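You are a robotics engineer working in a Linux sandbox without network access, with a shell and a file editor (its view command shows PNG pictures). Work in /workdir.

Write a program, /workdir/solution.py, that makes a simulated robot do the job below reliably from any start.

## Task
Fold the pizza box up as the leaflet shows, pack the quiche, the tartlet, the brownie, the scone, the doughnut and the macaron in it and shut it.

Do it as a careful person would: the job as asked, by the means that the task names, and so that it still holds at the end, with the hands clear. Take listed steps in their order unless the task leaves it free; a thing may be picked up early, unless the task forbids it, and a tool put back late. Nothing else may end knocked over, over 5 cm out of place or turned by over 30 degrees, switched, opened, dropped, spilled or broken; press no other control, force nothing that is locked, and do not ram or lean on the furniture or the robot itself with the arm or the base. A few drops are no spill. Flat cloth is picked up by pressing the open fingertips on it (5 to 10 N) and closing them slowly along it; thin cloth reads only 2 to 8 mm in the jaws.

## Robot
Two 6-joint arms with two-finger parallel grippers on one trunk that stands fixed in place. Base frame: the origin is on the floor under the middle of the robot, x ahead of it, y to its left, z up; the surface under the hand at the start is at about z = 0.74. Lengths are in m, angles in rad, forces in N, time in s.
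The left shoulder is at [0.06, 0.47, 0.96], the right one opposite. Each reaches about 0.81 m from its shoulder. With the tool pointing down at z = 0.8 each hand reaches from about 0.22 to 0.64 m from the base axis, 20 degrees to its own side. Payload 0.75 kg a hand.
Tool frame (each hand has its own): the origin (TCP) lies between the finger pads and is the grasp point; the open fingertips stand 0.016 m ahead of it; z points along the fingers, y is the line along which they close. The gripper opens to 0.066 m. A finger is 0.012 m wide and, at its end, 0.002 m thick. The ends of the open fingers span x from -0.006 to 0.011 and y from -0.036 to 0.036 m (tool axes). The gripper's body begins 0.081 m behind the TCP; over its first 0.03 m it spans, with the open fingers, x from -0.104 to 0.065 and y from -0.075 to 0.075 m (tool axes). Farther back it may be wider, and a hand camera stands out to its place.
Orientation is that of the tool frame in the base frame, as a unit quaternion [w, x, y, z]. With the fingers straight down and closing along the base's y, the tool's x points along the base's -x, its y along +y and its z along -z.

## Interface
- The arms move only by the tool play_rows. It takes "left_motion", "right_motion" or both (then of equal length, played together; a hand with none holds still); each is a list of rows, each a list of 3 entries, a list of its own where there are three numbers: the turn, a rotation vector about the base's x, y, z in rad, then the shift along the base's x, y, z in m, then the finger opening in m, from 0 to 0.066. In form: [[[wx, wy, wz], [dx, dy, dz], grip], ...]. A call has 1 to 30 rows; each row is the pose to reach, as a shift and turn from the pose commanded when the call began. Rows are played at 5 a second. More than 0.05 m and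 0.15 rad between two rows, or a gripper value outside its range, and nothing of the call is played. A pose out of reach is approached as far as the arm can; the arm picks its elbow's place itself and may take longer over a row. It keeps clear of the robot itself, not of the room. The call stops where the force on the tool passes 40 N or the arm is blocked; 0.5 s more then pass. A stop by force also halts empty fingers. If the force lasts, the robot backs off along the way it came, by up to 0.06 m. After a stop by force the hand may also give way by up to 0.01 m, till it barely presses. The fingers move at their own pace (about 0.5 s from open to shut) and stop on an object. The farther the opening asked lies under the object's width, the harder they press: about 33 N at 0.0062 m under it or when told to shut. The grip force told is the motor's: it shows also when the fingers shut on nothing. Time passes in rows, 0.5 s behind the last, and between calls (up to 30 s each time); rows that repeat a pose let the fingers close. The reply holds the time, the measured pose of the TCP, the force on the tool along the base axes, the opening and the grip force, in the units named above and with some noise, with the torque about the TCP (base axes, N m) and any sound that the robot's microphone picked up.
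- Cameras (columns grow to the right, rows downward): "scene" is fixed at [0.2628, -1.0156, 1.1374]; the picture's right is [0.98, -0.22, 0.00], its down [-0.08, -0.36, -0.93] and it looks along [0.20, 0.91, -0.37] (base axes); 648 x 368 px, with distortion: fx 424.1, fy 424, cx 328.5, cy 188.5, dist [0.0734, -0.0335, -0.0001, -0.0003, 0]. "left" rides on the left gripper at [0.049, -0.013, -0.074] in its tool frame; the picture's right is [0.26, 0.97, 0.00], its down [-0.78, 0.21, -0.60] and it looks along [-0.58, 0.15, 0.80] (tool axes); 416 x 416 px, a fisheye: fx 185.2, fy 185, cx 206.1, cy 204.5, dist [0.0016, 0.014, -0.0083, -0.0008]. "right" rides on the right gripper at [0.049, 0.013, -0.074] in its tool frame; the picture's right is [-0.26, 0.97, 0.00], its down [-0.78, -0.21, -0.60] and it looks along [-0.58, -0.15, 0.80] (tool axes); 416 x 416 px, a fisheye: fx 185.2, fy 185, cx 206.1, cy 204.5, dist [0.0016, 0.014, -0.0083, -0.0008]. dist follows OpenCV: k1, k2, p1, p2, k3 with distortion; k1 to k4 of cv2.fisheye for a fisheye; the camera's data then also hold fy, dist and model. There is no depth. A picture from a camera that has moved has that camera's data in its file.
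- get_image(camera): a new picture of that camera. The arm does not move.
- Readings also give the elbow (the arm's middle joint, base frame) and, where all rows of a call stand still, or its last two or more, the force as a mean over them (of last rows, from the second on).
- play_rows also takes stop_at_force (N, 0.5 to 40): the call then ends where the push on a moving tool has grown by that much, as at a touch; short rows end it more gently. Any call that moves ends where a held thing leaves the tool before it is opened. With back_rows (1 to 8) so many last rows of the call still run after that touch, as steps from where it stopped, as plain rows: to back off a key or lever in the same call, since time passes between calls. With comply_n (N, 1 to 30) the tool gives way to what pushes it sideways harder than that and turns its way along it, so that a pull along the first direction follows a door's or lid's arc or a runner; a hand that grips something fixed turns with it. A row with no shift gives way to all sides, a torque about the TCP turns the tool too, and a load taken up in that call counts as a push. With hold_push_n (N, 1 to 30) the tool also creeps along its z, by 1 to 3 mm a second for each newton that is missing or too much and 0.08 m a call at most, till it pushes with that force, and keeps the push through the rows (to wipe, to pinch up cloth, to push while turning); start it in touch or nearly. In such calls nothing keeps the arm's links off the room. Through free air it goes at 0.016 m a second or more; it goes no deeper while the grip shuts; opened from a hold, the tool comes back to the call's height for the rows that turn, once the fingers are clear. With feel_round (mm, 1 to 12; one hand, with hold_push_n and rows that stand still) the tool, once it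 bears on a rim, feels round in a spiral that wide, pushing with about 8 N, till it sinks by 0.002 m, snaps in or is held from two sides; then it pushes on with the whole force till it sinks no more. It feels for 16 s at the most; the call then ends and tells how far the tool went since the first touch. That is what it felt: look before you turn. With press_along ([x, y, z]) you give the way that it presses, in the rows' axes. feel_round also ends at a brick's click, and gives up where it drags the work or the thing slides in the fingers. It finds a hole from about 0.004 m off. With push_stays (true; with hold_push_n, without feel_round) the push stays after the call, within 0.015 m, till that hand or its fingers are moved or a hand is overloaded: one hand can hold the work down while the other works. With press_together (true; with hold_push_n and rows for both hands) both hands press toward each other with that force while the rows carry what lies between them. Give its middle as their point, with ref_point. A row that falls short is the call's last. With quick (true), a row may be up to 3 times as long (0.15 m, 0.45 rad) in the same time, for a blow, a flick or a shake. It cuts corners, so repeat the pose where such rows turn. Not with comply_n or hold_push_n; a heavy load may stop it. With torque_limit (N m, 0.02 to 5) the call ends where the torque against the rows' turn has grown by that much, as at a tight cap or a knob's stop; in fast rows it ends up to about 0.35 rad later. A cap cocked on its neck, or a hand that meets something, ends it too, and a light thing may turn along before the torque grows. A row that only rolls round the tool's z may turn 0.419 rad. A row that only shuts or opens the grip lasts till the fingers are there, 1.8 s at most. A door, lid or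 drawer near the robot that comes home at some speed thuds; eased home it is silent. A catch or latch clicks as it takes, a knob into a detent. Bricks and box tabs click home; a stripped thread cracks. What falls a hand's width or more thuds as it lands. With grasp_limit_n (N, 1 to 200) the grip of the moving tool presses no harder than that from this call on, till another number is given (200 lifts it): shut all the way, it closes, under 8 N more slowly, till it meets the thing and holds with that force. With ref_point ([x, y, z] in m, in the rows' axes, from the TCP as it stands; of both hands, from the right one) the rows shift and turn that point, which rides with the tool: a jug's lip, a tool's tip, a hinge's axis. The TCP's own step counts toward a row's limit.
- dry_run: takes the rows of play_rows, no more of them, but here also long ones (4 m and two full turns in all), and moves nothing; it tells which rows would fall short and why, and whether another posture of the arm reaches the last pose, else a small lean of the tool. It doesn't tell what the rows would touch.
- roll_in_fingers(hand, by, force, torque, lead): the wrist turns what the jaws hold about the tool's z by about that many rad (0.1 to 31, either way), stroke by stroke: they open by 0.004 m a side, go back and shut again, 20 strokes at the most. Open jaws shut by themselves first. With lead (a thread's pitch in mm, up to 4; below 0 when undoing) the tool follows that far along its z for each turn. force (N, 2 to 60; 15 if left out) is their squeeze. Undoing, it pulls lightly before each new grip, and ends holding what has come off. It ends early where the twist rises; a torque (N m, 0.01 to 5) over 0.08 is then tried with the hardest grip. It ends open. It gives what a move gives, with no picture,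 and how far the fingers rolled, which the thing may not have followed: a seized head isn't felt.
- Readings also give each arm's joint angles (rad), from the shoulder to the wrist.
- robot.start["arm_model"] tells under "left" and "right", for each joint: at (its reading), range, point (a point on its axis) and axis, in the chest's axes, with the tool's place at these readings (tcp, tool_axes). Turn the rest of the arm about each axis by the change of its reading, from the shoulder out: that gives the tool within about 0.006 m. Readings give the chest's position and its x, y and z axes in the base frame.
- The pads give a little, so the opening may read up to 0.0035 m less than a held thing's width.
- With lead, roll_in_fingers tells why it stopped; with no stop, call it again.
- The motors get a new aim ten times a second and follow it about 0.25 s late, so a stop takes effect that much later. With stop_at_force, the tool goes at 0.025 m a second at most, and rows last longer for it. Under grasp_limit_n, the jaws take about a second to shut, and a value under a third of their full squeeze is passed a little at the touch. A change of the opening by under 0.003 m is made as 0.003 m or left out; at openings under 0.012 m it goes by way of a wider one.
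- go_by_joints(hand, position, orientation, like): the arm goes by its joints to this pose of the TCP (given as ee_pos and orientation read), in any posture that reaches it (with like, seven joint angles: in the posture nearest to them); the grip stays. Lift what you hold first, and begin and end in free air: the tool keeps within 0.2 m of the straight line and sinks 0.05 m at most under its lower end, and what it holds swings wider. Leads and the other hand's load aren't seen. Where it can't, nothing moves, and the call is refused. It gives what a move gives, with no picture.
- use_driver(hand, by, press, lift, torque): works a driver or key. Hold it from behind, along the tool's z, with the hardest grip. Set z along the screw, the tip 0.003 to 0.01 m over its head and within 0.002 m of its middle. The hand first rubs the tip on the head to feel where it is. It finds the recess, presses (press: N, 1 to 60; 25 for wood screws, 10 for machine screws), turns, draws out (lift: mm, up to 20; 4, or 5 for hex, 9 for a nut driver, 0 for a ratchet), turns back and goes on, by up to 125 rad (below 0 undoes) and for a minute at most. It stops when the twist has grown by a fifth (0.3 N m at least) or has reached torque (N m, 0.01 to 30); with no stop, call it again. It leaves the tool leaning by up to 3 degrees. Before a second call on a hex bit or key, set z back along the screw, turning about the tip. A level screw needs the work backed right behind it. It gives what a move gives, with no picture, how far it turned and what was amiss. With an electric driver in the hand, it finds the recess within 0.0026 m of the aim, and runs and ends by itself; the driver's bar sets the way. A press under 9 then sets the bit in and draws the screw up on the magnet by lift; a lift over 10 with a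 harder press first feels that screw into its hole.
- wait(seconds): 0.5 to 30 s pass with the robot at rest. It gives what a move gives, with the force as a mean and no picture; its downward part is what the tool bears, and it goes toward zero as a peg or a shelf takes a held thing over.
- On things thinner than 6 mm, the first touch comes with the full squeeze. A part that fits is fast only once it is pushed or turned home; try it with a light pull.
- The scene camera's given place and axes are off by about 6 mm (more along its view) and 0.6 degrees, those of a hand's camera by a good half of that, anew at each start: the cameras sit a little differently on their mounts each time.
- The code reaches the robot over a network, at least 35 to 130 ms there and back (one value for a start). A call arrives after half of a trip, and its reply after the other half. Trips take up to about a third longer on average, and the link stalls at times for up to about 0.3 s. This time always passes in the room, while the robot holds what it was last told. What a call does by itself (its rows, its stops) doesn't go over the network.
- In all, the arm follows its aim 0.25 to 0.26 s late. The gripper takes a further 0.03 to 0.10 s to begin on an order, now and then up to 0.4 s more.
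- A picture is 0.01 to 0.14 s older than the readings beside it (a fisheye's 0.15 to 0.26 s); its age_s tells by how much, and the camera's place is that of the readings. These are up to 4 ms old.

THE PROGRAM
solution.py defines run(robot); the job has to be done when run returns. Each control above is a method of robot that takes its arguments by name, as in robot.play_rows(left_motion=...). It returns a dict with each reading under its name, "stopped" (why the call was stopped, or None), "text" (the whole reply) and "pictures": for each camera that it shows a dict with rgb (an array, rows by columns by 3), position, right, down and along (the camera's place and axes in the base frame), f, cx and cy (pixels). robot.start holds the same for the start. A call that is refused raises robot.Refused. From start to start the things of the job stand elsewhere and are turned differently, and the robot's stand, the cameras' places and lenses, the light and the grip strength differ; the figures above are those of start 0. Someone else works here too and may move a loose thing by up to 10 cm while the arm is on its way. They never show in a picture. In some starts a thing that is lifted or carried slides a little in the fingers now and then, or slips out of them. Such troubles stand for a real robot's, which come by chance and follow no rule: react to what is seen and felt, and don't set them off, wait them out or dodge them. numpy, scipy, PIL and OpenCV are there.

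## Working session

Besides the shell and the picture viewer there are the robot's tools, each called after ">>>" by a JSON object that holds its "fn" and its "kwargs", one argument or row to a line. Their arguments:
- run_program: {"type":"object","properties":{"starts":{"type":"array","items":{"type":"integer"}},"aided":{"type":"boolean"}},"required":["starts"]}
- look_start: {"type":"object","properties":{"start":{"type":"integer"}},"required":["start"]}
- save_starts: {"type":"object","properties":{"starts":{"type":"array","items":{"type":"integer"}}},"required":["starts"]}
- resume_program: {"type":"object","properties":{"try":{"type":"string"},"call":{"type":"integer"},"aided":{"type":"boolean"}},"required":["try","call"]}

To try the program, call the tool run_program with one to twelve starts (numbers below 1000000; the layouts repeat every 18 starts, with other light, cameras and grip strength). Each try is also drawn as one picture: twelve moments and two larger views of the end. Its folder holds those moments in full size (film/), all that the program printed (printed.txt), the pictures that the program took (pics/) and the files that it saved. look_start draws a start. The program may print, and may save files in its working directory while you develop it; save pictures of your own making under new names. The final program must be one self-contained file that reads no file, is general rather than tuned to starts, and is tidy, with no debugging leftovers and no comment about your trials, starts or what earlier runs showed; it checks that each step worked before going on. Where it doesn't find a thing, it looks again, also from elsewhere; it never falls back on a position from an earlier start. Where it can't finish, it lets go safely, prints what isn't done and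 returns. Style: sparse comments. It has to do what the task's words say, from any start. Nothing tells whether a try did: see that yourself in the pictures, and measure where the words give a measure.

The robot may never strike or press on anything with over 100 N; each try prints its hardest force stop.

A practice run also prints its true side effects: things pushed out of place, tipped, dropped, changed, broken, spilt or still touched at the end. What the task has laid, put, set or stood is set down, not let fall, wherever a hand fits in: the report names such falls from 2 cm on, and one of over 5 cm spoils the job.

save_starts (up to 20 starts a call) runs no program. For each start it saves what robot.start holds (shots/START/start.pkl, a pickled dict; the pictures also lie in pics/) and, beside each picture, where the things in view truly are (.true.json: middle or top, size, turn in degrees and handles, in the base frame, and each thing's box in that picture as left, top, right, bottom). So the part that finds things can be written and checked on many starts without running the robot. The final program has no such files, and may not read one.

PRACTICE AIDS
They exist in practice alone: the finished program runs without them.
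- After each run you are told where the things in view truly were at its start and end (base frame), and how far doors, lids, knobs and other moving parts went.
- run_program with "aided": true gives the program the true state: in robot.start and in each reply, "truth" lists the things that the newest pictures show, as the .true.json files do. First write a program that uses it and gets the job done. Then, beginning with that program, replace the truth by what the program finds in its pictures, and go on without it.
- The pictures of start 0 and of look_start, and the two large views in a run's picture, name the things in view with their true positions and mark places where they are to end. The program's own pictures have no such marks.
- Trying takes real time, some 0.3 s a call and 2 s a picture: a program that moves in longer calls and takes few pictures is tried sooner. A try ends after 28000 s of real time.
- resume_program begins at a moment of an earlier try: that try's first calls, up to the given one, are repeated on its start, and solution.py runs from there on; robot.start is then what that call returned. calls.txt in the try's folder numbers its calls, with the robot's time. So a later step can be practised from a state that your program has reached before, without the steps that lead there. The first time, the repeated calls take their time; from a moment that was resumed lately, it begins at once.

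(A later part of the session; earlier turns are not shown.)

```bash
cd /workdir; cat src/arm.py; cat src/devlog.py; cat src/dev.py
```

```text
STIFFNESS = vec(108, 312, 212, 67, 138, 31)
FRICTION = vec(4.5, 11.7, 6.5, 2.8, 3, 4) * 1e-3
SCATTER = vec(1.3, 1.3, 2.2, 3, 3.5, 3.5) * 1e-3
SLACK = vec(1.2, 1.2, 2, 3, 3, 3) * 1e-3
DECK = (0.175, 0.84)
OTHER = dict(zip(HANDS, HANDS[::-1]))


class Trouble(Exception):
    """A step went wrong and may be tried again."""


def sag(hand, q):
    T, on, axes = chain(hand, q)
    return (np.cross(T[:3, 3] - 0.1 * T[:3, 2] - on, EZ) * axes).sum(1) * vec(0, .044, .04, .09, .06, 0)


def held(R, point, local=TIP):
    """The tool pose with these axes that has the tool's point `local` at `point`."""
    return frame(R, point - R @ local)


def raised(T, height):
    return frame(T[:3, :3], T[:3, 3] + height * EZ)


def line(A, B, step=0.03, turn=0.1):
    n = int(max(np.linalg.norm(B[:3, 3] - A[:3, 3]) / step, np.linalg.norm(logr(B[:3, :3] @ A[:3, :3].T)) / turn)) + 1
    return [blend(A, B, k / n) for k in range(1, n + 1)]


def through(poses, step=0.03, turn=0.1):
    return [T for A, B in zip(poses, poses[1:]) for T in line(A, B, step, turn)]


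def backed(T, distance):
    return T @ frame(p=(0, 0, -distance))


def wrench(T, force, at=TIP):
    return np.r_[force, np.cross(T[:3, :3] @ at, force)]


def strain(hand, poses):
    """How awkward the worst stretch of this path is; over 1 it can't be played."""
    worst, q = 0, None
    for T in poses[:1] + through(poses, 0.06, 0.25):
        last, q = q, ik(hand, T, q)
        worst = max(worst, (stretch(hand, T) - 0.53) / 0.06, (0.4 - np.minimum(q - Q_LOW, Q_HIGH - q).min()) / 0.3,
                    (0.45 - q[4]) / 0.4, 0 if last is None else (np.abs(q - last).max() - 0.3) / 0.5)
    return worst


FINGER = np.array([(.003, .003, .008, .006), (.002, .006, -.007, .010), (0, .009, -.025, .015), (0, .012, -.048, .022)])
PALM = np.array([(.05, 0, -.08, .025), (-.045, 0, -.125, .025), (-.083, 0, -.115, .03), (0, 0, -.13, .036), (0, 0, -.17, .04),
                 (0, 0, -.21, .04), (.005, .02, -.095, .026), (.005, -.02, -.095, .026)])


def balls(hand, T, width):
    """Spheres that stand for the hand and forearm, from the fingertips back."""
    fingers = [(x, s * (width / 2 + y), z, r) for x, y, z, r in FINGER for s in (-1, 1)]
    tool = np.vstack([fingers, [(.005, s * max(.04, width / 2 + .021), -.092, .022) for s in (-1, 1)], PALM])
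    on = chain(hand, ik(hand, T))[1]
    return np.vstack([np.c_[apply(T, tool[:, :3]), tool[:, 3]], np.c_[np.linspace(on[3], on[2], 6)[1:], np.full(5, .04)]])


def gap(a, b):
    return (np.linalg.norm(a[:, None, :3] - b[:, :3], axis=2) - a[:, None, 3] - b[:, 3]).min()


def slab_gap(spheres, T, shape):
    """The least distance from spheres to a flat convex outline in the frame T."""
    p = apply(inv(T), spheres[:, :3])
    return (np.hypot(beyond(p, shape).clip(0), p[:, 2]) - spheres[:, 3]).min()


def whole_arm(hand, T, width):
    on = chain(hand, ik(hand, T))[1]
    return np.vstack([balls(hand, T, width), np.c_[np.linspace(on[2], on[0] - 0.1 * EZ, 9), np.full(9, .05)]])


class Arm:
    """Turns true tool poses into commands, allowing for sag, friction, play and the force to be put on."""

    def __init__(self, hand, world, reply):
        self.hand, self.world = hand, world
        self.way, self.grip, self.extra = np.zeros(6), OPEN, np.zeros(6)
        self.lag = np.c_[np.zeros(6), FRICTION]
        self.doubt = np.array([np.diag([0.004**2, (0.25 * f)**2]) for f in FRICTION])
        self.take(reply)
        self.resync(fk(hand, self.q + sag(hand, self.q)))

    def take(self, reply):
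        self.read = tool_frame(reply, self.hand)
        self.q = joints(reply, self.hand)
        if stretch(self.hand, self.read) < 0.59 and abs(self.q[4]) > 0.3:
            self.q = ik(self.hand, self.read, self.q)
        self.width = reply[self.hand + '_grip_width']
        self.squeeze = reply[self.hand + '_finger_force']
        self.force = np.array(reply.get(self.hand + '_mean force', reply[self.hand + '_wrist_force']))

    def resync(self, command):
        self.command, self.goal, self.wanted, self.load = command, self.pose, self.q.copy(), np.zeros(6)
        self.doubt[:, 0, 0] += 0.006**2

    @property
    def pose(self):
        return self.world.tool(self.hand, self.q, self.way, self.read)

    def plan(self, poses, loads):
        """For each pose: the command, and what the joints should then read."""
        rows, way = [], self.way
        wanted = self.wanted if self.load.any() or self.extra.any() else self.q
        active = np.full(6, self.extra.any())
        for T, load in zip(poses, loads):
            q = ik(self.hand, T, wanted)
            step = q - self.world.error(self.hand, q, way) - wanted
            moves = (step * way > 0) & (active | (np.abs(step) > SLACK / 2)) | (np.abs(step) > SLACK * np.where(active, 0.5, 1.5))
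            way, active = np.where(moves, np.sign(step), way), active | moves
            wanted = np.where(moves, q - self.world.error(self.hand, q, way), wanted)
            push = jacobian(self.hand, q).T @ load / STIFFNESS
            aimed = wanted + sag(self.hand, wanted) + self.lag[:, 0] + self.lag[:, 1] * np.where(active, way, np.clip(2 * push / FRICTION, -0.7, 0.7)) + push + self.extra
            rows.append((fk(self.hand, aimed), way, wanted, T, load))
        return rows

    def learn(self, before):
        """After a move through free air: how far each joint rests behind its command."""
        behind = ik(self.hand, self.command, self.q) - self.q - sag(self.hand, self.q)
        self.doubt[:, 0, 0] += min(0.005 * np.linalg.norm(self.q - before), 0.004)**2
        for j in np.flatnonzero(np.abs(self.q - before) > 0.004):
            h = vec(1, self.way[j])
            spread = h @ self.doubt[j] @ h + SCATTER[j]**2
            gain = self.doubt[j] @ h / spread
            self.lag[j] += gain * np.clip(behind[j] - h @ self.lag[j], -3 * spread**0.5, 3 * spread**0.5)
            self.doubt[j] -= np.outer(gain, h @ self.doubt[j])


class Body:
    def __init__(self, robot):
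        self.robot, self.world = robot, World()
        self.arm = {h: Arm(h, self.world, robot.start) for h in HANDS}
        self.sounds, self.fixtures = [], []

    def take(self, reply):
        for arm in self.arm.values():
            arm.take(reply)
        self.sounds += [str(v) for k, v in reply.items() if 'sound' in k or 'hear' in k]

    def play(self, hand, poses, grips=None, loads=None, free=False, firm=0.0, carrying=False, **options):
        """Move a hand through true poses, with an opening and a push for each or for all."""
        arm, n = self.arm[hand], len(poses)
        grips = np.broadcast_to(arm.grip if grips is None else grips, n).clip(0, OPEN)
        arm.extra = np.clip(arm.extra + firm * (arm.wanted - arm.q), -0.08, 0.08) if firm else np.zeros(6)
        todo = list(zip(arm.plan(poses, np.broadcast_to(0.0 if loads is None else loads, (n, 6))), grips))
        while todo:
            rows, A, before = [], arm.command, arm.q
            for row, grip in todo:
                rows += [((C, *row[1:]), grip) for C in line(rows[-1][0][0] if rows else A, row[0], 0.048, 0.145)]
            part, todo = rows[:30], rows[30:]
            motion = [[logr(C[:3, :3] @ A[:3, :3].T).tolist(), (C[:3, 3] - A[:3, 3]).tolist(), float(g)] for (C, *_), g in part]
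            reply = self.robot.play_rows(**{hand + '_motion': motion}, **options)
            self.take(reply)
            (arm.command, arm.way, arm.wanted, arm.goal, arm.load), arm.grip = part[-1]
            short = [v for k, v in reply.items() if 'out of reach' in k]
            gave = re.search(r'row (\d+).*left the tool', reply['stopped'] or '')
            if gave and not carrying:
                arm.command, todo = arm.read, rows[min(int(gave[1]), len(part)) - 1:]
            elif reply['stopped'] or short:
                arm.resync(arm.read)
                raise Trouble(reply['stopped'] or short[0])
        if free:
            arm.learn(before)

    def move(self, hand, T, grip=None, step=0.03, exact=None, **options):
        """A straight move through free air; with `exact`, the fingertips end within about that of their place."""
        arm = self.arm[hand]
        poses = line(arm.goal, T, step)
        if exact and len(poses) > 1:
            poses.insert(-1, blend(poses[-2], T, 0.75))
        self.play(hand, poses, grip, free=True, **options)
        for _ in range(2 if exact else 0):
            if self.miss(hand) > exact:
                self.play(hand, [T], free=True)

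    def miss(self, hand):
        arm = self.arm[hand]
        tips = [TIP + s * arm.width / 2 * EY for s in (-1, 1)]
        return np.linalg.norm(apply(arm.pose, tips) - apply(arm.goal, tips), axis=1).max()

    def room(self, hand, poses, width=OPEN, skip=(), tips=0, frames=None):
        """The least gap to anything, leaving out the panels `skip` and the first `tips` spheres of each finger."""
        spheres = np.vstack([balls(hand, T, w)[2 * tips:] for T, w in zip(poses, np.broadcast_to(width, len(poses)))])
        other, frames = self.arm[OTHER[hand]], frames or self.world.frames()
        x, z, r = spheres[:, 0], spheres[:, 2], spheres[:, 3]
        gaps = [slab_gap(spheres, frames[n], PANELS[n][3]) for n in NAMES if n not in skip]
        gaps += [(z - r).min() - TABLE, (np.hypot((x - DECK[0]).clip(0), (z - DECK[1]).clip(0)) - r).min()]
        gaps += [gap(spheres, balls(other.hand, other.pose, other.width)) - 0.01]
        return min(gaps + [slab_gap(spheres, T, shape) for T, shape in self.fixtures])

    def cost(self, hand, poses, width=OPEN, margin=0.012, tips=3, **options):
        awkward = strain(hand, poses)
        if awkward > 3:
            return 10 + awkward
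        return awkward + 3 * max(0, awkward - 0.9) + max(0, margin - self.room(hand, poses, width, tips=tips, **options)) * 100

    def travel(self, hand, T, grip=None, **options):
        """To T by the safest of a few ways: out of the present place, across by the joints, and in."""
        arm = self.arm[hand]
        width = max(arm.width, grip or 0)

        def ways(X):
            return [[X]] + [[X, raised(X, h)] for h in (0.03, 0.07, 0.12, 0.2)] + \
                   [[X, backed(X, d), raised(backed(X, d), h)] for d in (0.04, 0.09) for h in (0, 0.06, 0.14)]

        def rated(X, w):
            least = min(0.015, self.room(hand, [X], w, tips=1) - 0.002)
            return [(max(0, strain(hand, P) - max(0.9, strain(hand, [X]))) * 10 + len(through(P)) * 0.01 +
                     max(0, least - self.room(hand, [X] + through(P, 0.015), w, tips=1)) * 300, P) for P in ways(X)]

        def across(A, B):
            return [fk(hand, q) for q in np.linspace(ik(hand, A, arm.q), ik(hand, B), 14)]

        pairs = sorted(((a + b, out, back) for a, out in rated(arm.goal, arm.width) for b, back in rated(T, width)), key=lambda k: k[0])
        best = (np.inf,)
        for base, out, back in pairs:
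            if base < best[0]:
                total = base + max(0, 0.03 - self.room(hand, across(out[-1], back[-1]), width)) * 60
                best = min(best, (total, out, back), key=lambda k: k[0])
        _, out, back = best
        if best[0] > 1.2: print('travel cost', hand, round(best[0], 2), len(out), len(back))  #dev
        if len(out) > 1:
            self.play(hand, through(out), free=True)
        try:
            self.jump(hand, back[-1])
        except self.robot.Refused:
            print('refused')  #dev
            self.play(hand, across(out[-1], back[-1]), free=True)
        if len(back) > 2:
            self.move(hand, back[1], grip)
        self.move(hand, T, grip, **options)

    def jump(self, hand, T):
        """Go by the joints, which also makes the commanded pose known again."""
        arm = self.arm[hand]
        q = ik(hand, T) - self.world.error(hand, ik(hand, T), 0)
        q = q + sag(hand, q)
        C, before = fk(hand, q), arm.q
        x, y, z, w = Rot.from_matrix(C[:3, :3]).as_quat()
        self.take(self.robot.go_by_joints(hand=hand, position=C[:3, 3].tolist(), orientation=[w, x, y, z],
                                          like=np.insert(q, 2, 0).tolist()))
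        arm.way = np.where(np.abs(arm.q - before) > 0.01, np.sign(arm.q - before), arm.way)
        arm.command, arm.goal, arm.wanted, arm.load, arm.extra = C, arm.pose, arm.q, np.zeros(6), np.zeros(6)
        arm.learn(before)

    def picture(self, camera):
        return self.view(self.robot.get_image(camera=camera)['pictures'][camera], camera)

    def view(self, cam, camera):
        spheres = np.vstack([whole_arm(h, a.pose, a.width) for h, a in self.arm.items() if h != camera])
        if camera == 'scene':
            return View(cam, camera).mask(camera_frame(cam), spheres)
        arm, mount = self.arm[camera], self.world.mount(camera)
        return View(cam, camera, arm.q, arm.way, arm.read).mask(arm.pose @ mount, spheres, mount, arm.width)


import pickle as _pk, base64 as _b64, copy as _cp


class Logged:
    def __init__(self, robot):
        self.r, self.log, self.states, self.first = robot, [], {}, 0
        self.start, self.Refused = robot.start, robot.Refused
        self.log.append(('start', {}, robot.start, None))
        self.note, self.B = None, None

    def __getattr__(self, name):
        def call(**kw):
            if self.B is not None:
                self.states[self.count] = freeze(self.B)
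            r = getattr(self.r, name)(**kw)
            self.log.append((name, kw, r, self.note))
            self.note = None
            return r
        return call

    @property
    def count(self):
        return self.first + len(self.log) - 1

    def save(self):
        if self.B is not None:
            self.states[self.count] = freeze(self.B)
        _pk.dump(self.log, open('log.pkl', 'wb'))
        _pk.dump((self.first, self.states), open('states.pkl', 'wb'))


def freeze(B):
    d = {k: v for k, v in vars(B).items() if k not in ('robot', 'world', 'arm')}
    return _pk.dumps(dict(body=d, world={k: v for k, v in vars(B.world).items() if k != 'debug'},
                          arm={h: {k: v for k, v in vars(a).items() if k != 'world'} for h, a in B.arm.items()}))


def thaw(cls, robot, text):
    first, raw = _pk.loads(_b64.b64decode(text))
    s = _pk.loads(raw)
    B = cls.__new__(cls)
    vars(B).update(s['body'])
    B.robot, B.world, B.arm = robot, World(), {}
    vars(B.world).update(s['world'])
    for h in HANDS:
        a = B.arm[h] = Arm.__new__(Arm)
        vars(a).update(s['arm'][h])
        a.world = B.world
        vars(a).setdefault('extra', np.zeros(6))
    robot.first = first
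    vars(B).setdefault('fixtures', [])
    return B


TRUE = {'side+': 'left side', 'side-': 'right side', 'front ear+': 'left front ear', 'front ear-': 'right front ear',
        'back ear+': 'left back ear', 'back ear-': 'right back ear', 'wing+': 'left lid wing', 'wing-': 'right lid wing',
        'front': 'front wall', 'top': 'wall top', 'inner': 'inner wall', 'back': 'back wall', 'lid': 'lid', 'flap': 'lid flap'}
SHORT = {k: k.replace('front ear', 'fe').replace('back ear', 'be').replace('side', 's').replace('wing', 'w') for k in TRUE}
SEEN = {}


def truth(reply):
    return {t['name']: t for t in reply.get('truth', [])}


def tell(B, label, hand=None, least=1.5):
    t = truth(B.robot.log[-1][2])
    s = f'{B.robot.count} {label}:'
    for k, n in TRUE.items():
        a = t.get('pizza box ' + n)
        if a and abs(a['now'] - SEEN.get(k, 0)) > least:
            s += f" {SHORT[k]}={a['now']:.0f}"
            SEEN[k] = a['now']
    if 'pizza box' in t:
        b = t['pizza box']
        p = vec(*np.multiply(b['centre'], 1e3), wrap(np.radians(b['yaw'] - 180)) * 57.3, b['tilt'])
        if np.abs(p - SEEN.get('box', 0)).max() > 2.5:
            s += " box(%.0f,%.0f,%.0f,%.0f,t%.0f)" % tuple(p)
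            SEEN['box'] = p
    for h in ([hand] if isinstance(hand, str) else hand or []):
        a = B.arm[h]
        p = (apply(a.pose, TIP) - apply(a.goal, TIP)) @ B.world.box[:3, :3] * 1e3
        s += f" {h[0]}({p[0]:.0f},{p[1]:.0f},{p[2]:.0f}) w{a.width*1e3:.0f} g{a.squeeze:.0f} F({a.force[0]:.0f},{a.force[1]:.0f},{a.force[2]:.0f})"
    extra = [k for k in B.robot.log[-1][2] if not k.startswith(('left', 'right', 'chest', 'clock', 'truth', 'text', 'stop', 'pictures', 'taken', 'heard'))]
    s += ''.join(f' <{k}: {B.robot.log[-1][2][k]}>' for k in extra)
    if B.sounds:
        s += ' ' + str(B.sounds)
        B.sounds.clear()
    print(s)


def begin(robot, cls=Body):
    if RESUME:
        B = thaw(cls, robot, RESUME)
    else:
        B = cls(robot)
        if 'truth' in robot.start:
            b = truth(robot.start)['pizza box']
            B.world.forget(B.world.at['box'], [b['centre'][0], b['centre'][1], wrap(np.radians(b['yaw'] - 180))], [.002, .002, .01])
    robot.B = B
    return B


def cheat(B):
    """Start the tracker from the truth."""
    t = truth(B.robot.log[-1][2])
    W = B.world
    for k, n in TRUE.items():
        a = t.get('pizza box ' + n)
        if a and abs(np.radians(a['now']) - W.angles[k]) > .03:
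            W.set_angle(k, np.radians(a['now']), .03)
    b = t.get('pizza box')
    W.loosen()
    if b and np.linalg.norm(W.get('box')[:2] - b['centre'][:2]) > .006:
        W.forget(W.at['box'], [b['centre'][0], b['centre'][1], wrap(np.radians(b['yaw'] - 180))], [.003, .003, .015])


def look(B, hand, fingers=True):
    v = B.picture(hand)
    cheat(B)
    if fingers and hand != 'scene':
        B.world.see_fingers(v, B.arm[hand].width)
    return B.world.see(v)


def run(robot):
    np.set_printoptions(precision=4, suppress=True, linewidth=170)
    robot = Logged(robot)
    try:
        job(robot)
    finally:
        robot.save()
```

```bash
cd /workdir; for f in f1 f2 f4 f5 f6; do echo "#### $f"; cat src/$f.py; done
```

```text
#### f1


import itertools


def crease(W, name, s=0.0):
    parent, at, way, _ = PANELS[name]
    x = vec(*way, 0)
    return W.frames()[parent] @ frame(np.array([x, np.cross(EZ, x), EZ]).T, vec(*at, 0) + s * np.abs(np.cross(x, EZ)))


def finger(F, c, pitch, x, z, roll, w):
    """The tool with the low corner of its inner fingertip at (x, z) of a crease's frame."""
    R = ry(-roll) @ rx(pitch) @ aim(-EZ, c * EY)
    corner = TIP - np.clip(c * pitch * 10, -1, 1) * 0.0049 * EX
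    return F @ held(R, vec(x, 0, z), corner - c * w / 2 * EY)


LENGTH = {'side': .0496, 'wing': .0418, 'flap': .0416, 'top': .0543, 'front': .057}
SPOTS = {'side': (0, -.03, .03, -.06, .06), 'wing': (-.01, -.04, .02), 'flap': (0, -.03, .03), 'top': (0, -.015, .015), 'front': (0,)}


def choose(W, name, hands=HANDS):
    best = None
    for h, c, pitch, s in itertools.product(hands, (-1, 1), (0, .15, -.15, .3, -.3, .45, -.45), SPOTS[name.strip('+-')]):
        F = crease(W, name, s)
        cost = strain(h, [finger(F, c, pitch, 0, .05, -.05, OPEN), finger(F, c, pitch, 0, 0, .5, .05), finger(F, c, pitch, -.05, 0, .9, .04)])
        cost += abs(pitch) + abs(s) * 3 + .05 * abs(ik(h, finger(F, c, pitch, 0, 0, 0, OPEN))[5])
        if best is None or cost < best[0]:
            best = cost, h, c, pitch, s
    print('choose', name, best)
    return best[1:]


def total(W, name):
    return W.angles[name] + (W.angles['inner'] if name == 'top' else 0)


def lift(B, name, h, c, pitch, s, press=18, squeeze=7):
    W, arm, L = B.world, B.arm[h], LENGTH[name.strip('+-')]
    a, low, top = .0025, -.05, .9
    F = crease(W, name, s)
    w = a + L * np.cos(total(W, name)); w0 = min(OPEN, w + .007)
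    def at(x, z, roll, w): return finger(F, c, pitch, x, z, roll, w)
    def down(T, w, f=press): return wrench(T, -f * EZ, TIP - c * w / 2 * EY)
    out = .02 * (name == 'front')
    B.travel(h, at(out - a, .03, low, w0), w0); look(B, h)
    F = crease(W, name, s)
    if out: B.move(h, at(out - a, .009, low, w0))
    B.move(h, at(-a, .007, low, w0), exact=.0015); tell(B, 'over', h)
    T = at(-a, .001, low, w0)
    B.play(h, [T] * 4, loads=[down(T, w0, f) for f in np.linspace(2, press, 4)]); tell(B, 'press', h)
    ws = np.r_[w0, np.linspace(w0, w, 4), w]
    B.play(h, [at(-a, .001, low, x) for x in ws], 0.0, down(T, w), grasp_limit_n=squeeze); tell(B, 'close', h)
    w = arm.width
    P = [at(-a, .001, r, w - .003 * r) for r in np.linspace(low, top, 12)[1:]]
    B.play(h, P, 0.0, [down(T, w) for T in P]); tell(B, 'roll', h)
    w = arm.width
    B.play(h, [at(-a - .002, z, top, w) for z in (.002, .007)] + [at(-a - .004, .009, top, .062)] * 2, [0, 0, .062, .062])
    B.play(h, line(arm.goal, at(-a - .02, .03, top, OPEN)) + line(at(-a - .02, .03, top, OPEN), at(-a - .004, .07, 0, OPEN)), OPEN, free=True)
    n = look(B, h); tell(B, f'off {n[0]}/{n[1]}')


def push(B, name, h, c, pitch, s, press=15, want=np.radians(180), hard=0, hold=0):
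    W, arm, L = B.world, B.arm[h], LENGTH[name.strip('+-')]
    F = crease(W, name, s)
    t0 = total(W, name)
    a = min(.060 - L * np.cos(t0), .028 if name == 'top' else L + .004)
    top = min(.87, np.arcsin(min(1, .026 / a)))
    end = min(want, top + np.arccos(max(-1, (.003 - a * np.cos(top)) / L)))
    def at(x, z, roll, w): return finger(F, c, pitch, x, z, roll, w)
    def down(T, w, f=press): return wrench(T, -f * EZ, TIP - c * w / 2 * EY)
    B.travel(h, at(-a, .06, 0, OPEN), OPEN)
    B.move(h, at(-a, .007, 0, OPEN), exact=.0015)
    T = at(-a, .001, 0, OPEN)
    B.play(h, [T] * 4, loads=[down(T, OPEN, f) for f in np.linspace(2, press, 4)]); tell(B, f'press a={a:.3f} end={np.degrees(end):.0f}', h)
    def fold(th, z=.001):
        phi = np.clip(.65 * (th - t0 - .25), 0, top)
        w = a * np.cos(phi) + L * np.cos(th - phi) + .0015 if th - phi < np.pi / 2 else (.0015 + a * np.sin(th)) / np.sin(th - phi)
        w = min(OPEN, w + .004 * (name == 'top') * min(1, th / 2))
        return at(-a, z, phi, w), w
    last = t0
    for th in np.linspace(t0, end, 4)[1:]:
        P = [fold(t) for t in np.linspace(last, th, 7)]; last = th
        B.play(h, [p for p, w in P], [w for p, w in P], [down(p, w) for p, w in P], grasp_limit_n=8 if th < 1.4 else 20); tell(B, f'slide {np.degrees(th):.0f}', h)
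    if hold:
        B.take(B.robot.wait(seconds=hold)); tell(B, f'held {hold}', h)
    if hard:
        for f in np.linspace(hard / 2, hard, 2):
            T, w = fold(np.radians(140 + .8 * f))
            normal = F[:3, :3] @ vec(-.4, 0, -.92)
            B.play(h, [T] * 3, w - .003, down(T, w, 6) + wrench(T, f * normal, TIP + c * w / 2 * EY), grasp_limit_n=200); tell(B, f'hard {f:.0f}', h)
        T, w = fold(np.radians(135))
        B.play(h, [T] * 2, w, down(T, w, 8))
        end = np.radians(135)
    P = [fold(t, z) for t, z in zip(np.linspace(end, t0 - .1, 14), [.001] * 12 + [.003, .008])]
    B.play(h, [p for p, w in P] + line(P[-1][0], at(-a, .07, 0, OPEN)), [P[0][1]] + [w for p, w in P[:-1]] + [OPEN] * len(line(P[-1][0], at(-a, .07, 0, OPEN))),
           [down(p, w, np.interp(k, [0, 2, 10, 13], [press, 9, 9, 0])) for k, (p, w) in enumerate(P)] + [np.zeros(6)] * len(line(P[-1][0], at(-a, .07, 0, OPEN))))
    n = look(B, h); tell(B, f'off {n[0]}/{n[1]}')


def fold_up(B, name, hands=HANDS, pushes=2):
    W = B.world
    how = choose(W, name, hands)
    for k in range(4):
        if total(W, name) > .55: break
        lift(B, name, *how)
    else:
        raise Trouble(name)
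    for k in range(pushes):
        if k == pushes - 1 and name[0] == 's': push(B, name, *how, want=np.radians(138), hard=20)
        else: push(B, name, *how)


def parking(h):
    return frame(aim(-EZ, -EX), (.28, -SIGN[h] * .33, .98))


def survey(B, h, v):
    B.travel(h, B.world.box @ held(aim(-EZ + .3 * unit((B.world.box[:3, 3] - SHOULDER[h]) * [1, 1, 0]), SIGN[h] * -EY - .5 * EX), vec(-.03, v, .14)), OPEN)
    print('survey', h, look(B, h))
#### f2


def leaning(hand, point, tilt, spin=0.0):
    out = unit((point - SHOULDER[hand]) * [1, 1, 0])
    return aim(out * np.sin(tilt) - EZ * np.cos(tilt), -rz(spin) @ out)


def pin(B, h, local, force=12, least=.3):
    W, arm = B.world, B.arm[h]
    def at(z, tilt):
        p = apply(W.box, vec(*local, z))
        return held(leaning(h, p, tilt), p, TIP + .0049 * EX * (tilt > .1))
    tilt = min(np.arange(-.2, .8, .05), key=lambda t: strain(h, [at(.08, t), at(0, t)]) + abs(t - least))
    B.travel(h, at(.06, tilt), 0.0); look(B, h, False)
    B.move(h, at(.007, tilt), exact=.002)
    T = at(.001, tilt)
    B.play(h, [T] * 4, loads=[wrench(T, -f * EZ) for f in np.linspace(2, force, 4)]); tell(B, f'pin tilt {tilt:.2f}', h)


def unpin(B, h):
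    arm = B.arm[h]
    B.play(h, [raised(arm.goal, .002)] + line(arm.goal, raised(arm.goal, .08)), free=True)



def ear_poses(W, name, c, pitch, roll):
    sx, sy = (1 if name[-1] == '+' else -1), (1 if name[0] == 'f' else -1)
    rest = W.angles['side' + name[-1]]
    R = ry(sx * roll) @ rx(pitch) @ aim(-EZ, c * EY)
    inward = -sx * np.sign(R[0, 1])
    def at(th, up=0, back=False):
        t = 1.58 if back else np.interp(th, [1.3, 2.0], [rest, 1.55])
        u, d = .046 * np.sin(th) - .008 * np.clip(1.8 - th, 0, 1), .046 * np.cos(th) + .009 - np.interp(th, [1.6, 2.8], [0, .004])
        w = np.clip(u + (.002 if back else np.interp(th, [1.4, 2.0], [.02, .002])), 0.002, OPEN)
        p = vec(sx * (.0965 + .042 * np.cos(t) - u), sy * (.098 + d), .042 * np.sin(t) + u * np.cos(t) + up)
        return W.box @ held(R, p, TIP - .016 * EZ + inward * w / 2 * EY), w
    return at


def ear(B, name, h, end=3.0):
    W, arm = B.world, B.arm[h]
    best = None
    for c, pitch, roll in itertools.product((-1, 1), np.arange(-.6, .61, .15), (0, .15, -.15, .3, -.3)):
        at = ear_poses(W, name, c, pitch, roll)
        cost = strain(h, [at(-.3, .04)[0], at(-.3)[0], at(1.5)[0], at(3)[0]]) + .8 * abs(pitch) + 1.5 * abs(roll)
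        cost += .05 * abs(ik(h, at(0)[0])[5])
        if best is None or cost < best[0]: best = cost, c, pitch, roll
    print('ear', name, h, np.round(best, 2))
    at = ear_poses(W, name, *best[1:])
    B.travel(h, *at(-.3, .045)); look(B, h)
    at = ear_poses(W, name, *best[1:])
    B.move(h, *at(-.3), exact=.003)
    marks = [-.3, .5, 1, 1.5, 2, 2.5, end]
    for a, b in zip(marks, marks[1:]):
        P, ws = zip(*[at(t) for t in np.linspace(a, b, 5)[1:]])
        B.play(h, P, ws, grasp_limit_n=15); tell(B, f'ear {np.degrees(b):.0f}', h)
    P, ws = zip(*[at(t, 0, True) for t in np.linspace(end, 1.2, 14)[1:]] + [at(1.2, 0, True), at(1.2, .02, True), at(1.2, .05)])
    B.play(h, P, (arm.grip,) + ws[:-1], free=True)
    n = look(B, h); tell(B, f'off {n[0]}/{n[1]}')


def place(B, h, x, y, yaw, side='side-', s=0.0):
    W, arm = B.world, B.arm[h]
    sx = 1 if side[-1] == '+' else -1
    target = frame(rz(yaw), (x, y, TABLE + CARD / 2))
    t = W.angles[side]
    def at(box, c, pitch, up=0):
        return box @ held(rx(pitch) @ aim(-EZ, c * EY), vec(sx * (.0965 + .04 * np.cos(t)), s, .028 + up))
    c, pitch = min(itertools.product((-1, 1), np.arange(-.6, .61, .15)), key=lambda k: abs(k[1]) + strain(h, [at(W.box, *k, .05), at(W.box, *k), at(target, *k)]))
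    B.travel(h, at(W.box, c, pitch, .05)); look(B, h)
    B.move(h, at(W.box, c, pitch), exact=.002)
    B.play(h, [arm.goal] * 3, 0.0, grasp_limit_n=20); tell(B, 'gripped', h)
    B.move(h, at(target, c, pitch), step=.008); tell(B, 'moved', h)
    B.play(h, [arm.goal] * 3 + line(arm.goal, at(target, c, pitch, .06)), .035)
    n = look(B, h); tell(B, f'off {n[0]}/{n[1]}')
#### f4


def along(a): return vec(np.cos(a), np.sin(a))
def outward(a): return vec(np.sin(a), -np.cos(a))


def on_inner(front, top, inner, r):
    return .05 * along(front) + .007 * along(front + top) + r * along(front + top + inner) + .0015 * outward(front + top + inner)


def straddle(W, outer, inner, fl, fu, c, pitch, s):
    d, F = inner - outer, crease(W, 'front', s)
    w = np.linalg.norm(d)
    T = finger(F, c, pitch, *inner, -np.arctan2(d[1], -d[0]), w)
    load = sum(wrench(T, F[:3, :3] @ vec(f[0], 0, f[1]), TIP + side * c * w / 2 * EY) for f, side in ((fl, 1), (fu, -1)))
    return T, w, load


def jaws(outer, tilt, fl=(0, 0), w=OPEN):
    return vec(*outer), outer + w * vec(-np.cos(tilt), np.sin(tilt)), vec(*fl), vec(0, 0)


def raise_front(B, h):
    W, arm = B.world, B.arm[h]
    t0, i0, lean = W.angles['top'], W.angles['inner'], .42
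    down = -vec(np.sin(lean), np.cos(lean))
    def first(f):
        a = f + t0 + i0
        E = on_inner(f, t0, i0, .0473)
        d = np.interp(f, [0, .5, .9], [E[1] * 0 + (on_inner(0, t0, i0, .0473)[1] - .002) / np.cos(lean), .012, .02])
        tip = E + d * down if a < np.pi / 2 - lean else on_inner(f, t0, i0, .0473 - d)
        return jaws(tip, lean, -outward(a) * np.interp(f, [0, .26, 1.5], [0, 1, 2.5]) - along(a) * np.interp(f, [0, .5, .9], [3, 2, 0]))
    def second(top):
        inner, r = np.interp(top, [t0, 1.5], [i0, .3]), np.interp(top, [t0, .8], [.027, .012])
        return jaws(on_inner(1.53, top, inner, r), np.interp(top, [t0, 1.2], [lean, .3]), -outward(1.53 + top + inner) * (.05 + .13 * top) / (r + .007))
    start = first(0)[0]
    states = [jaws(start + (.012, .05), lean), jaws(start + (.012, .002), lean)] + [first(f) for f in np.linspace(0, 1.5, 7)] + [second(t) for t in np.linspace(t0, 1.5, 8)[1:]]
    best = min((strain(h, [straddle(W, *k, c, p, s)[0] for k in states[::2]]) + abs(p) + 5 * abs(s), c, p, s)
               for c in (-1, 1) for p in np.arange(-.6, .61, .1) for s in (0, -.015, .015))
    print('raise', np.round(best, 2))
    how = best[1:]
    B.travel(h, *straddle(W, *states[0], *how)[:2]); look(B, h); B.picture('right')
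    B.move(h, *straddle(W, *states[1], *how)[:2], exact=.002); full(B, 'behind', h)
    states = states[1:]
    for k, (a, b) in enumerate(zip(states, states[1:])):
        P, ws, loads = zip(*[straddle(W, *[x + t * (y - x) for x, y in zip(a, b)], *how) for t in np.linspace(0, 1, 4)[1:]])
        B.play(h, P, ws, loads, firm=.5 * (k > 3)); full(B, f'step {k}', h)
        if B.miss(h) > .018: break
    B.take(B.robot.wait(seconds=6)); full(B, 'held', h)
    B.play(h, [straddle(W, *jaws(p, .3), *how)[0] for p in (vec(-.015, .062), vec(0, .07), vec(.02, .08), vec(.04, .09))], free=True)
    look(B, h); full(B, 'off', h)


def roll_in(B, h):
    W, arm = B.world, B.arm[h]
    def moment(f, p): return p[0] * f[1] - p[1] * f[0]
    def state(front, top, inner, bend=1.0, back=0.0):
        psi = top + inner
        a, r = front + psi, np.interp(psi, [1.7, 2.5], [.031, .038])
        tip = on_inner(front, top, inner, r) + back * outward(a)
        low = np.interp(psi, [1.5, 2.5], [.034, .026])
        d = tip - low * along(front) - .004 * outward(front)
        tilt = min(.8, np.arctan2(d[1], -d[0]))
        fu = -outward(a) * bend * .17 / r
        fl = -outward(front) * max(0, .13 - moment(fu, tip)) / low * (tilt < .8)
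        return tip + min(OPEN, np.linalg.norm(d)) * vec(np.cos(tilt), -np.sin(tilt)), tip, fl, fu
    def path():
        f0, t0, i0 = [W.angles[n] for n in ('front', 'top', 'inner')]
        o, t, *_ = state(f0, t0, i0, 0, .015)
        P = [(o + (0, .05), t + (0, .05), vec(0, 0), vec(0, 0)), state(f0, t0, i0, 0, .015)]
        P += [state(f0 + k * (1.42 - f0), t0 + .15 * k, i0 + .08 * k, .5 * k) for k in np.linspace(0, 1, 4)]
        for psi in np.linspace(t0 + i0 + .23, 2.5, 7)[1:]:
            top = np.interp(psi, [t0 + i0 + .23, 1.9, 2.5], [t0 + .15, 1.4, 1.5])
            P.append(state(np.interp(psi, [2, 2.5], [1.42, 1.5]), top, psi - top))
        return P + [jaws((.002, .02), -.15, w=w) for w in (.028, .02, .012)]
    best = min((strain(h, [straddle(W, *k, c, p, s)[0] for k in path()[::2]]) + abs(p) + 5 * abs(s), c, p, s)
               for c in (-1, 1) for p in np.arange(-.6, .61, .1) for s in (0, -.02, -.04))
    print('roll', np.round(best, 2))
    how = best[1:]
    B.travel(h, *straddle(W, *path()[0], *how)[:2]); look(B, h); B.picture('right')
    states = path()[1:]
    B.move(h, *straddle(W, *states[0], *how)[:2], exact=.002); full(B, 'behind', h)
    for k, (a, b) in enumerate(zip(states, states[1:])):
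        P, ws, loads = zip(*[straddle(W, *[x + t * (y - x) for x, y in zip(a, b)], *how) for t in np.linspace(0, 1, 4)[1:]])
        B.play(h, P, ws, loads, firm=.6 if k < 11 else .01, grasp_limit_n=200); full(B, f'step {k} w{ws[-1] * 1e3:.0f}', h)
        if B.miss(h) > .02: break
    B.play(h, [arm.goal] * 3, 0.0, firm=.01); full(B, 'squeeze', h)
    B.play(h, [straddle(W, *jaws((.002, .019), t, w=.01), *how)[0] for t in (-.1, -.05, 0, 0)], 0.0); full(B, 'upright', h)
    B.play(h, [arm.goal] * 3, arm.width + .006); full(B, 'ease', h)
    B.play(h, [arm.goal] * 3, OPEN); full(B, 'open', h)
    B.move(h, raised(arm.goal, .06))
    look(B, h); full(B, 'off', h)
#### f5


class Fold:
    """One fingertip holds the card down inside a crease while the other bends the panel beyond it."""

    def __init__(self, B, name, hand, c, pitch, s):
        self.B, self.W, self.name, self.hand, self.c, self.pitch, self.s = B, B.world, name, hand, c, pitch, s
        self.L, self.floor = LENGTH[name.strip('+-')], 0.0
        self.update()

    def update(self):
        self.F, self.t0 = crease(self.W, self.name, self.s), total(self.W, self.name)

    def at(self, a, z, roll, w):
        return finger(self.F, self.c, self.pitch, -a, z + self.floor, roll, w)

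    def bear(self, a, states, force, grips=None, z=CARD / 2, **options):
        """Play (roll, opening) states with the inner fingertip pressing; then take its height as the card's."""
        arm = self.B.arm[self.hand]
        poses = [self.at(a, z, *k) for k in states]
        tips = [TIP - self.c * w / 2 * EY for _, w in states]
        loads = [wrench(T, -f * EZ, p) for T, f, p in zip(poses, np.broadcast_to(force, len(poses)), tips)]
        ok = self.B.play(self.hand, poses, [w for _, w in states] if grips is None else grips, loads, **options)
        self.floor = np.clip(self.floor + apply(arm.pose, TIP - self.c * arm.width / 2 * EY)[2] - apply(poses[-1], tips[-1])[2], -.005, .005)
        arm.wanted = arm.q
        return ok

    def inside(self):
        """How far the inner fingertip is from the crease."""
        arm = self.B.arm[self.hand]
        return -apply(inv(self.F) @ arm.pose, TIP - self.c * arm.width / 2 * EY)[0]

    def plan(self, want):
        """The inner fingertip's distance from the crease, the angle that can be reached, and (roll, opening) by angle."""
        L, t0 = self.L, self.t0
        a = min(.0605 - L * np.cos(t0), .028 if self.name == 'top' else L + .004)
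        top = min(.87, np.arcsin(min(1, .026 / a)))
        def edge(t): return vec(a, -CARD / 2) + L * along(t) + .0015 * outward(t)
        up = edge(t0)[1] + (.0025 if t0 < FLAT else 0)
        ts = np.linspace(t0, np.pi, 80)
        stuck = np.maximum.accumulate([np.arctan2(e[1], e[0]) - np.arcsin(min(1, up / np.linalg.norm(e))) for e in map(edge, np.minimum(ts, 2.0))])
        def state(t):
            roll = min(max(np.interp(t, ts, stuck), .65 * (t - t0 - .6)), top)
            w = edge(t) @ along(roll) if t - roll < np.pi / 2 else (.0015 + a * np.sin(t)) / np.sin(t - roll)
            return roll, min(OPEN, w + .004 * (self.name == 'top') * min(1, t / 2))
        locked = ts[(stuck > top) & (ts - top < 1.05)]
        return a, min(want, *locked, top + np.arccos(max(-1, (.003 - a * np.cos(top)) / L))), state

    def path(self, want):
        a, end, state = self.plan(want)
        return [self.at(a, .06, 0, OPEN)] + [self.at(a, 0, *state(t)) for t in np.linspace(self.t0, end, 6)]

    def catch(self, a, w, press):
        """Find the roll at which the outer fingertip skims the table, and shut on the card's edge."""
        B, arm, roll = self.B, self.B.arm[self.hand], -.045
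        for _ in range(3):
            w0 = min(OPEN, w + .005)
            B.move(self.hand, self.at(a, .009, roll, w0), w0, exact=.0015)
            self.bear(a, [(roll, w0)] * 3, [1, 4, 6]); tell(B, f'touch {self.floor * 1e3:.1f}', self.hand)
            self.bear(a, [(roll, x) for x in (w0, w0, w + .002, w, w)], press, [w0] + [w - .009] * 4, grasp_limit_n=6)
            tell(B, f'close {roll:.3f} (w{w * 1e3:.0f}) a{self.inside() * 1e3:.0f}', self.hand)
            if arm.squeeze > 3 and arm.width > w - .005:
                return roll
            roll += .015 if self.inside() < a - .0025 else -.015
            self.bear(a, [(roll, x) for x in np.linspace(arm.width + .003, w0, 3)], [6, 3, 0])
            B.move(self.hand, self.at(a, .03, roll, w0)); look(B, self.hand)
            self.update()

    def bend(self, want, hold=0):
        B, h, arm = self.B, self.hand, self.B.arm[self.hand]
        B.travel(h, self.at(self.plan(want)[0], .035 + .03 * np.sin(self.t0), 0, OPEN), OPEN); look(B, h)
        self.update()
        a, end, state = self.plan(want)
        t0, w = self.t0, state(self.t0)[1]
        press = 22
        if t0 < FLAT:
            roll = self.catch(a, w, press)
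            below = 0 if roll is None else roll - state(t0)[0]
        else:
            B.move(h, self.at(a, .008, 0, OPEN), exact=.0015)
            self.bear(a, [(0, OPEN)] * 3, [1, 4, 6]); tell(B, f'touch a={a:.3f} {self.floor * 1e3:.1f}', h)
            self.bear(a, [(0, x) for x in (OPEN, w + .002, w)], press, [OPEN, w, w - .005], grasp_limit_n=6)
            roll, below = 0, 0
        last = t0
        while roll is not None and last < end - .01 and arm.width > state(last)[1] - .009:
            ts = np.linspace(last, min(end, last + .55), 7)[1:]
            states = [(r + below, x) for r, x in map(state, ts)]
            slip = ts[0] - states[0][0] > .95
            self.bear(a, states, press, [x - (.002 if slip else .008) for _, x in states], grasp_limit_n=8.5 if ts[-1] < 1.6 else 20)
            last = ts[-1]; tell(B, f'bend {np.degrees(last):.0f} r{states[-1][0]:.2f} (w{states[-1][1] * 1e3:.0f}) a{self.inside() * 1e3:.0f}', h)
        if hold:
            B.take(B.robot.wait(seconds=hold)); tell(B, f'held {hold}', h)
        a, roll = self.inside(), max(0, state(last)[0])
        ws = np.linspace(min(OPEN, arm.width + .004), OPEN, 8)
        states = list(zip(np.linspace(roll, roll * (last < 1.6), 8), ws))
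        self.bear(a, states, np.linspace(9, 3, 8))
        roll = states[-1][0]
        top = self.at(a + .006 * roll, .025, roll, OPEN)
        B.play(h, [self.at(a, z, roll, OPEN) for z in (.003, .008)] + [top] + line(top, self.at(a, .07, 0, OPEN)), OPEN, free=True)
        n = look(B, h); tell(B, f'off {n[0]}/{n[1]}')


FLAT = .1


def best_fold(B, name, hands, want):
    options = [Fold(B, name, *k) for k in itertools.product(hands, (-1, 1), np.arange(-.6, .61, .15), SPOTS[name.strip('+-')])]
    def cost(f):
        poses = [raised(T, -.015) for T in f.path(want)]
        return strain(f.hand, poses) + abs(f.pitch) * (8 if f.t0 < FLAT else .7) + 3 * abs(f.s) + .05 * abs(ik(f.hand, poses[0])[5])
    f = min(options, key=cost)
    print('fold', name, f.hand, f.c, round(f.pitch, 2), f.s, round(cost(f), 2))
    return f
#### f6


def on_wall(W, z, c, lean, v=.097):
    R = rx(lean) @ aim(-EZ, c * EY)
    return W.box @ held(R, vec(0, v, z), TIP - .0049 * EX * np.clip(R[2, 0] * 8, -1, 1))


def hold_wall(B, h, lean, force=12):
    W = B.world
    c = min((-1, 1), key=lambda c: strain(h, [on_wall(W, z, c, lean) for z in (.09, .05)]))
    print('wall', c, strain(h, [on_wall(W, z, c, lean) for z in (.09, .05)]))
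    B.travel(h, on_wall(W, .09, c, lean), OPEN); look(B, h)
    B.move(h, on_wall(W, .06, c, lean), exact=.0015)
    T = on_wall(W, .051, c, lean)
    B.play(h, [T] * 4, OPEN, [wrench(T, -f * EZ) for f in np.linspace(2, force, 4)]); full(B, 'wall', h)


def on_lid(back, lid, r):
    return .05 * along(back) + r * along(back + lid) + .0015 * outward(back + lid)


def lift_lid(B, h):
    W, arm = B.world, B.arm[h]
    def at(k, c, pitch, out=0):
        back, lid = W.angles['back'] + k * (1.05 - W.angles['back']), W.angles['lid'] + k * (.25 - W.angles['lid'])
        a = back + lid + W.angles['flap']
        return finger(crease(W, 'back'), c, pitch, *(on_lid(back, lid, .1935) - .0015 * outward(back + lid) + (.018 + out) * along(a)), a - np.pi / 2, 0)
    how = min(itertools.product((-1, 1), np.arange(-.6, .61, .15)), key=lambda k: strain(h, [at(0, *k, .05), at(0, *k), at(.5, *k), at(1, *k)]) + abs(k[1]))
    print('lift', how, strain(h, [at(0, *how, .05), at(0, *how), at(.5, *how), at(1, *how)]))
    B.travel(h, at(0, *how, .05)); look(B, h)
    B.move(h, at(0, *how), exact=.003)
    B.play(h, [arm.goal] * 8, 0.0, grasp_limit_n=12); full(B, 'gripped', h)
    for a in (0, .5):
        B.play(h, [at(k, *how) for k in np.linspace(a, a + .5, 8)[1:]]); full(B, 'lifted', h)
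    B.play(h, [at(k, *how) for k in np.linspace(1, .2, 10)[1:]])
    B.play(h, [arm.goal] * 3 + [at(.2, *how, o) for o in (.02, .04, .06)], .04, free=True)
    W.set_angle('back', .2); W.set_angle('lid', 0, .03); look(B, h); full(B, 'off', h); look(B, 'scene'); full(B, 'off', h)


def lid_push(W, total, r, c, pitch):
    lid = max(min(.2, total - .25), 0, total - 1.57)
    tilt = np.interp(total, [.1, .4, 1.6, 2.2, 3], [.95, .85, .15, .15, 0])
    tip = on_lid(total - lid, lid, r)
    tip[1] = max(tip[1], .004)
    return finger(crease(W, 'back'), c, pitch, *(tip - OPEN * along(-tilt)), -tilt, OPEN)


def swing(B, h):
    W, arm = B.world, B.arm[h]
    t0 = W.angles['back'] + W.angles['lid']
    print('lid rests', t0)
    if t0 < .06: return
    ts = np.linspace(t0 - .07, 2.15, 9)
    def path(k): return [lid_push(W, t, .175, *k) for t in ts]
    how = min(itertools.product((-1, 1), np.arange(-.6, .61, .15)), key=lambda k: strain(h, path(k)) + 2 * abs(k[1]))
    B.how = how
    print('swing', how, strain(h, path(how)))
    B.travel(h, raised(lid_push(W, ts[0], .26, *how), .03), OPEN); look(B, h)
    B.move(h, lid_push(W, ts[0], .22, *how), exact=.003)
    B.move(h, lid_push(W, ts[0], .175, *how)); full(B, 'under', h)
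    marks = [ts[0], .9, 1.7, 2.15]
    for a, b in zip(marks, marks[1:]):
        if not B.play(h, [lid_push(W, t, .175, *how) for t in np.linspace(a, b, 10)[1:]], firm=.5): return
        B.picture(h); full(B, f'lid {np.degrees(b):.0f}', h)
        if B.miss(h) > .015: return


def let_go(B, h, how):
    W = B.world
    B.take(B.robot.wait(seconds=5))
    B.play(h, [lid_push(W, t, r, *how) for t, r in np.r_[np.linspace((2.15, .175), (1.45, .18), 9)[1:], np.linspace((1.45, .18), (1.3, .25), 5)[1:]]], free=True)
    W.set_angle('back', 1.0); W.set_angle('lid', .2); look(B, h); full(B, 'off', h); print(np.degrees([W.angles['back'], W.angles['lid'], W.angles['flap']]))


def clamp(B, h):
    W, arm = B.world, B.arm[h]
    b0, l0 = W.angles['back'], W.angles['lid']
    def at(total, c, pitch, out=0):
        lid = max(l0, total - 1.57)
        tilt = np.interp(total, [1, 1.6, 2.6], [1.05, .75, .65])
        return finger(crease(W, 'back'), c, pitch, *(on_lid(total - lid, lid, .06) + (out + .001) * outward(total)), -tilt, OPEN)
    def path(k): return [at(b0 + l0, *k, .05)] + [at(t, *k) for t in np.linspace(b0 + l0, 2.7, 6)]
    how = min(itertools.product((-1, 1), np.arange(-.6, .61, .15)), key=lambda k: strain(h, path(k)) + 2 * abs(k[1]))
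    print('clamp', how, strain(h, path(how)))
    B.travel(h, at(b0 + l0, *how, .06), OPEN); look(B, h); print(np.degrees([W.angles['back'], W.angles['lid'], W.angles['flap']]))
    b0, l0 = W.angles['back'], W.angles['lid']
    if b0 < .6: raise Trouble('fell')
    B.move(h, at(b0 + l0, *how, .005), exact=.003)
    marks = [b0 + l0, 1.8, 2.2, 2.5, 2.7]
    for a, b in zip(marks, marks[1:]):
        if not B.play(h, [at(t, *how) for t in np.linspace(a, b, 8)[1:]], firm=.6): return
        B.picture(h); full(B, f'lid {np.degrees(b):.0f}', h)
        if b == 2.5:
            L = B.arm['left']
            B.play('left', [raised(L.goal, .003)] + line(L.goal, frame(p=(0, .06, .06)) @ L.goal), free=True)
    W.set_angle('back', 1.55, .05); W.set_angle('lid', 1.1, .08)


def tuck(B, h, stop):
    W, arm = B.world, B.arm[h]
    def at(rho, rise, tilt, c, pitch):
        tip = .05 * along(W.angles['back']) + rho * along(np.pi - rise)
        return finger(crease(W, 'back'), c, pitch, *tip, -tilt + 2 * tilt, OPEN)
    def start():
        s, d = .195 + .021 * np.cos(W.angles['flap']), .021 * np.sin(W.angles['flap'])
        return np.hypot(s, d), np.pi - W.angles['back'] - W.angles['lid'] - np.arctan2(d, s)
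    def path(k):
        rho, rise = start()
        return [at(rho + .03, rise, .5, *k), at(.187, rise, .5, *k), at(.187, .02, .65, *k), at(.215, .02, 0, *k)]
    how = min(itertools.product((-1, 1), np.arange(-.6, .61, .15)), key=lambda k: strain(h, path(k)) + abs(k[1]))
    print('tuck', how, strain(h, path(how)))
    if strain(h, path(how)) > 1.5: return
    B.travel(h, raised(path(how)[0], .03), OPEN); look(B, h); print(np.degrees([W.angles['back'], W.angles['lid'], W.angles['flap']]))
    rho, rise = start()
    if rise > .6: raise Trouble('open')
    B.move(h, at(rho + .008, rise, .5, *how), exact=.002); full(B, 'before', h)
    def go(label, states, force):
        P = [at(*k, *how) for k in states]
        way = [unit(apply(crease(W, 'back'), vec(0, 0, .05)) - T[:3, 3]) for T in P]
        B.play(h, P, OPEN, [wrench(T, f * d, TIP - how[0] * OPEN / 2 * EY) for T, f, d in zip(P, np.broadcast_to(force, len(P)), way)], firm=.5)
        B.picture(h); full(B, label, [h, stop])
    go('in', np.linspace((rho + .004, rise, .5), (.187, rise - .03, .5), 7), np.linspace(0, 7, 7))
    go('down', np.linspace((.187, rise - .03, .5), (.187, .16, .6), 8)[1:], 7)
    go('down', np.linspace((.187, .16, .6), (.187, .02, .65), 5)[1:], 7)
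    go('roll', np.linspace((.187, .02, .65), (.21, .03, .1), 8)[1:], np.linspace(6, 0, 7))
    T = at(.218, 0, .03, *how)
    B.play(h, line(arm.goal, T, .004) + [T] * 2, OPEN, wrench(T, -8 * EZ, TIP + how[0] * OPEN / 2 * EY)); full(B, 'press', h)
    B.play(h, line(T, raised(T, .1), .01), free=True); B.picture(h); full(B, 'off', h)
    B.move(stop, B.arm[stop].goal @ frame(p=(0, 0, -.1)))
    B.picture('scene')
    B.take(B.robot.wait(seconds=30)); full(B, 'later', h)


def stroke(B, h):
    W, arm = B.world, B.arm[h]
    t0 = W.angles['back'] + W.angles['lid']
    def at(t, c, pitch, r=None):
        lid = max(min(.2, t - .25), 0, t - 1.57)
        tilt = np.interp(t, [t0, .5, 1.2, 1.9, 2.6], [.88, 1.05, 1.0, .75, .65])
        r = r or np.interp(t, [t0, .5, 1.2, 1.9], [.178, .165, .15, .06])
        w = np.interp(t, [1.1, 1.8], [0, OPEN])
        tip = on_lid(t - lid, lid, r) + .001 * outward(t)
        tip[1] = max(tip[1], .005)
        return finger(crease(W, 'back'), c, pitch, *tip, -tilt, w), w
    ts = np.linspace(t0 - .15, 2.7, 12)
    def path(k): return [at(t, *k)[0] for t in ts]
    how = min(itertools.product((-1, 1), np.arange(-.6, .61, .15)), key=lambda k: strain(h, path(k)) + 2 * abs(k[1]))
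    print('stroke', t0, how, strain(h, path(how)))
    B.travel(h, raised(at(ts[0], *how, .25)[0], .03), 0.0); look(B, h, False)
    B.move(h, at(ts[0], *how, .215)[0], exact=.003)
    B.move(h, at(ts[0], *how)[0]); full(B, 'under', h)
    marks = [ts[0], .6, 1.2, 1.9, 2.2, 2.5, 2.7]
    for a, b in zip(marks, marks[1:]):
        P, ws = zip(*[at(t, *how) for t in np.linspace(a, b, 9)[1:]])
        if not B.play(h, P, ws, firm=.5): return
        B.picture('left'); full(B, f'lid {np.degrees(b):.0f}', h)
        if b == 2.5:
            L = B.arm['left']
            B.play('left', [raised(L.goal, .003)] + line(L.goal, frame(p=(0, .06, .06)) @ L.goal), free=True)
    W.set_angle('back', 1.55, .05); W.set_angle('lid', 1.1, .08)
```

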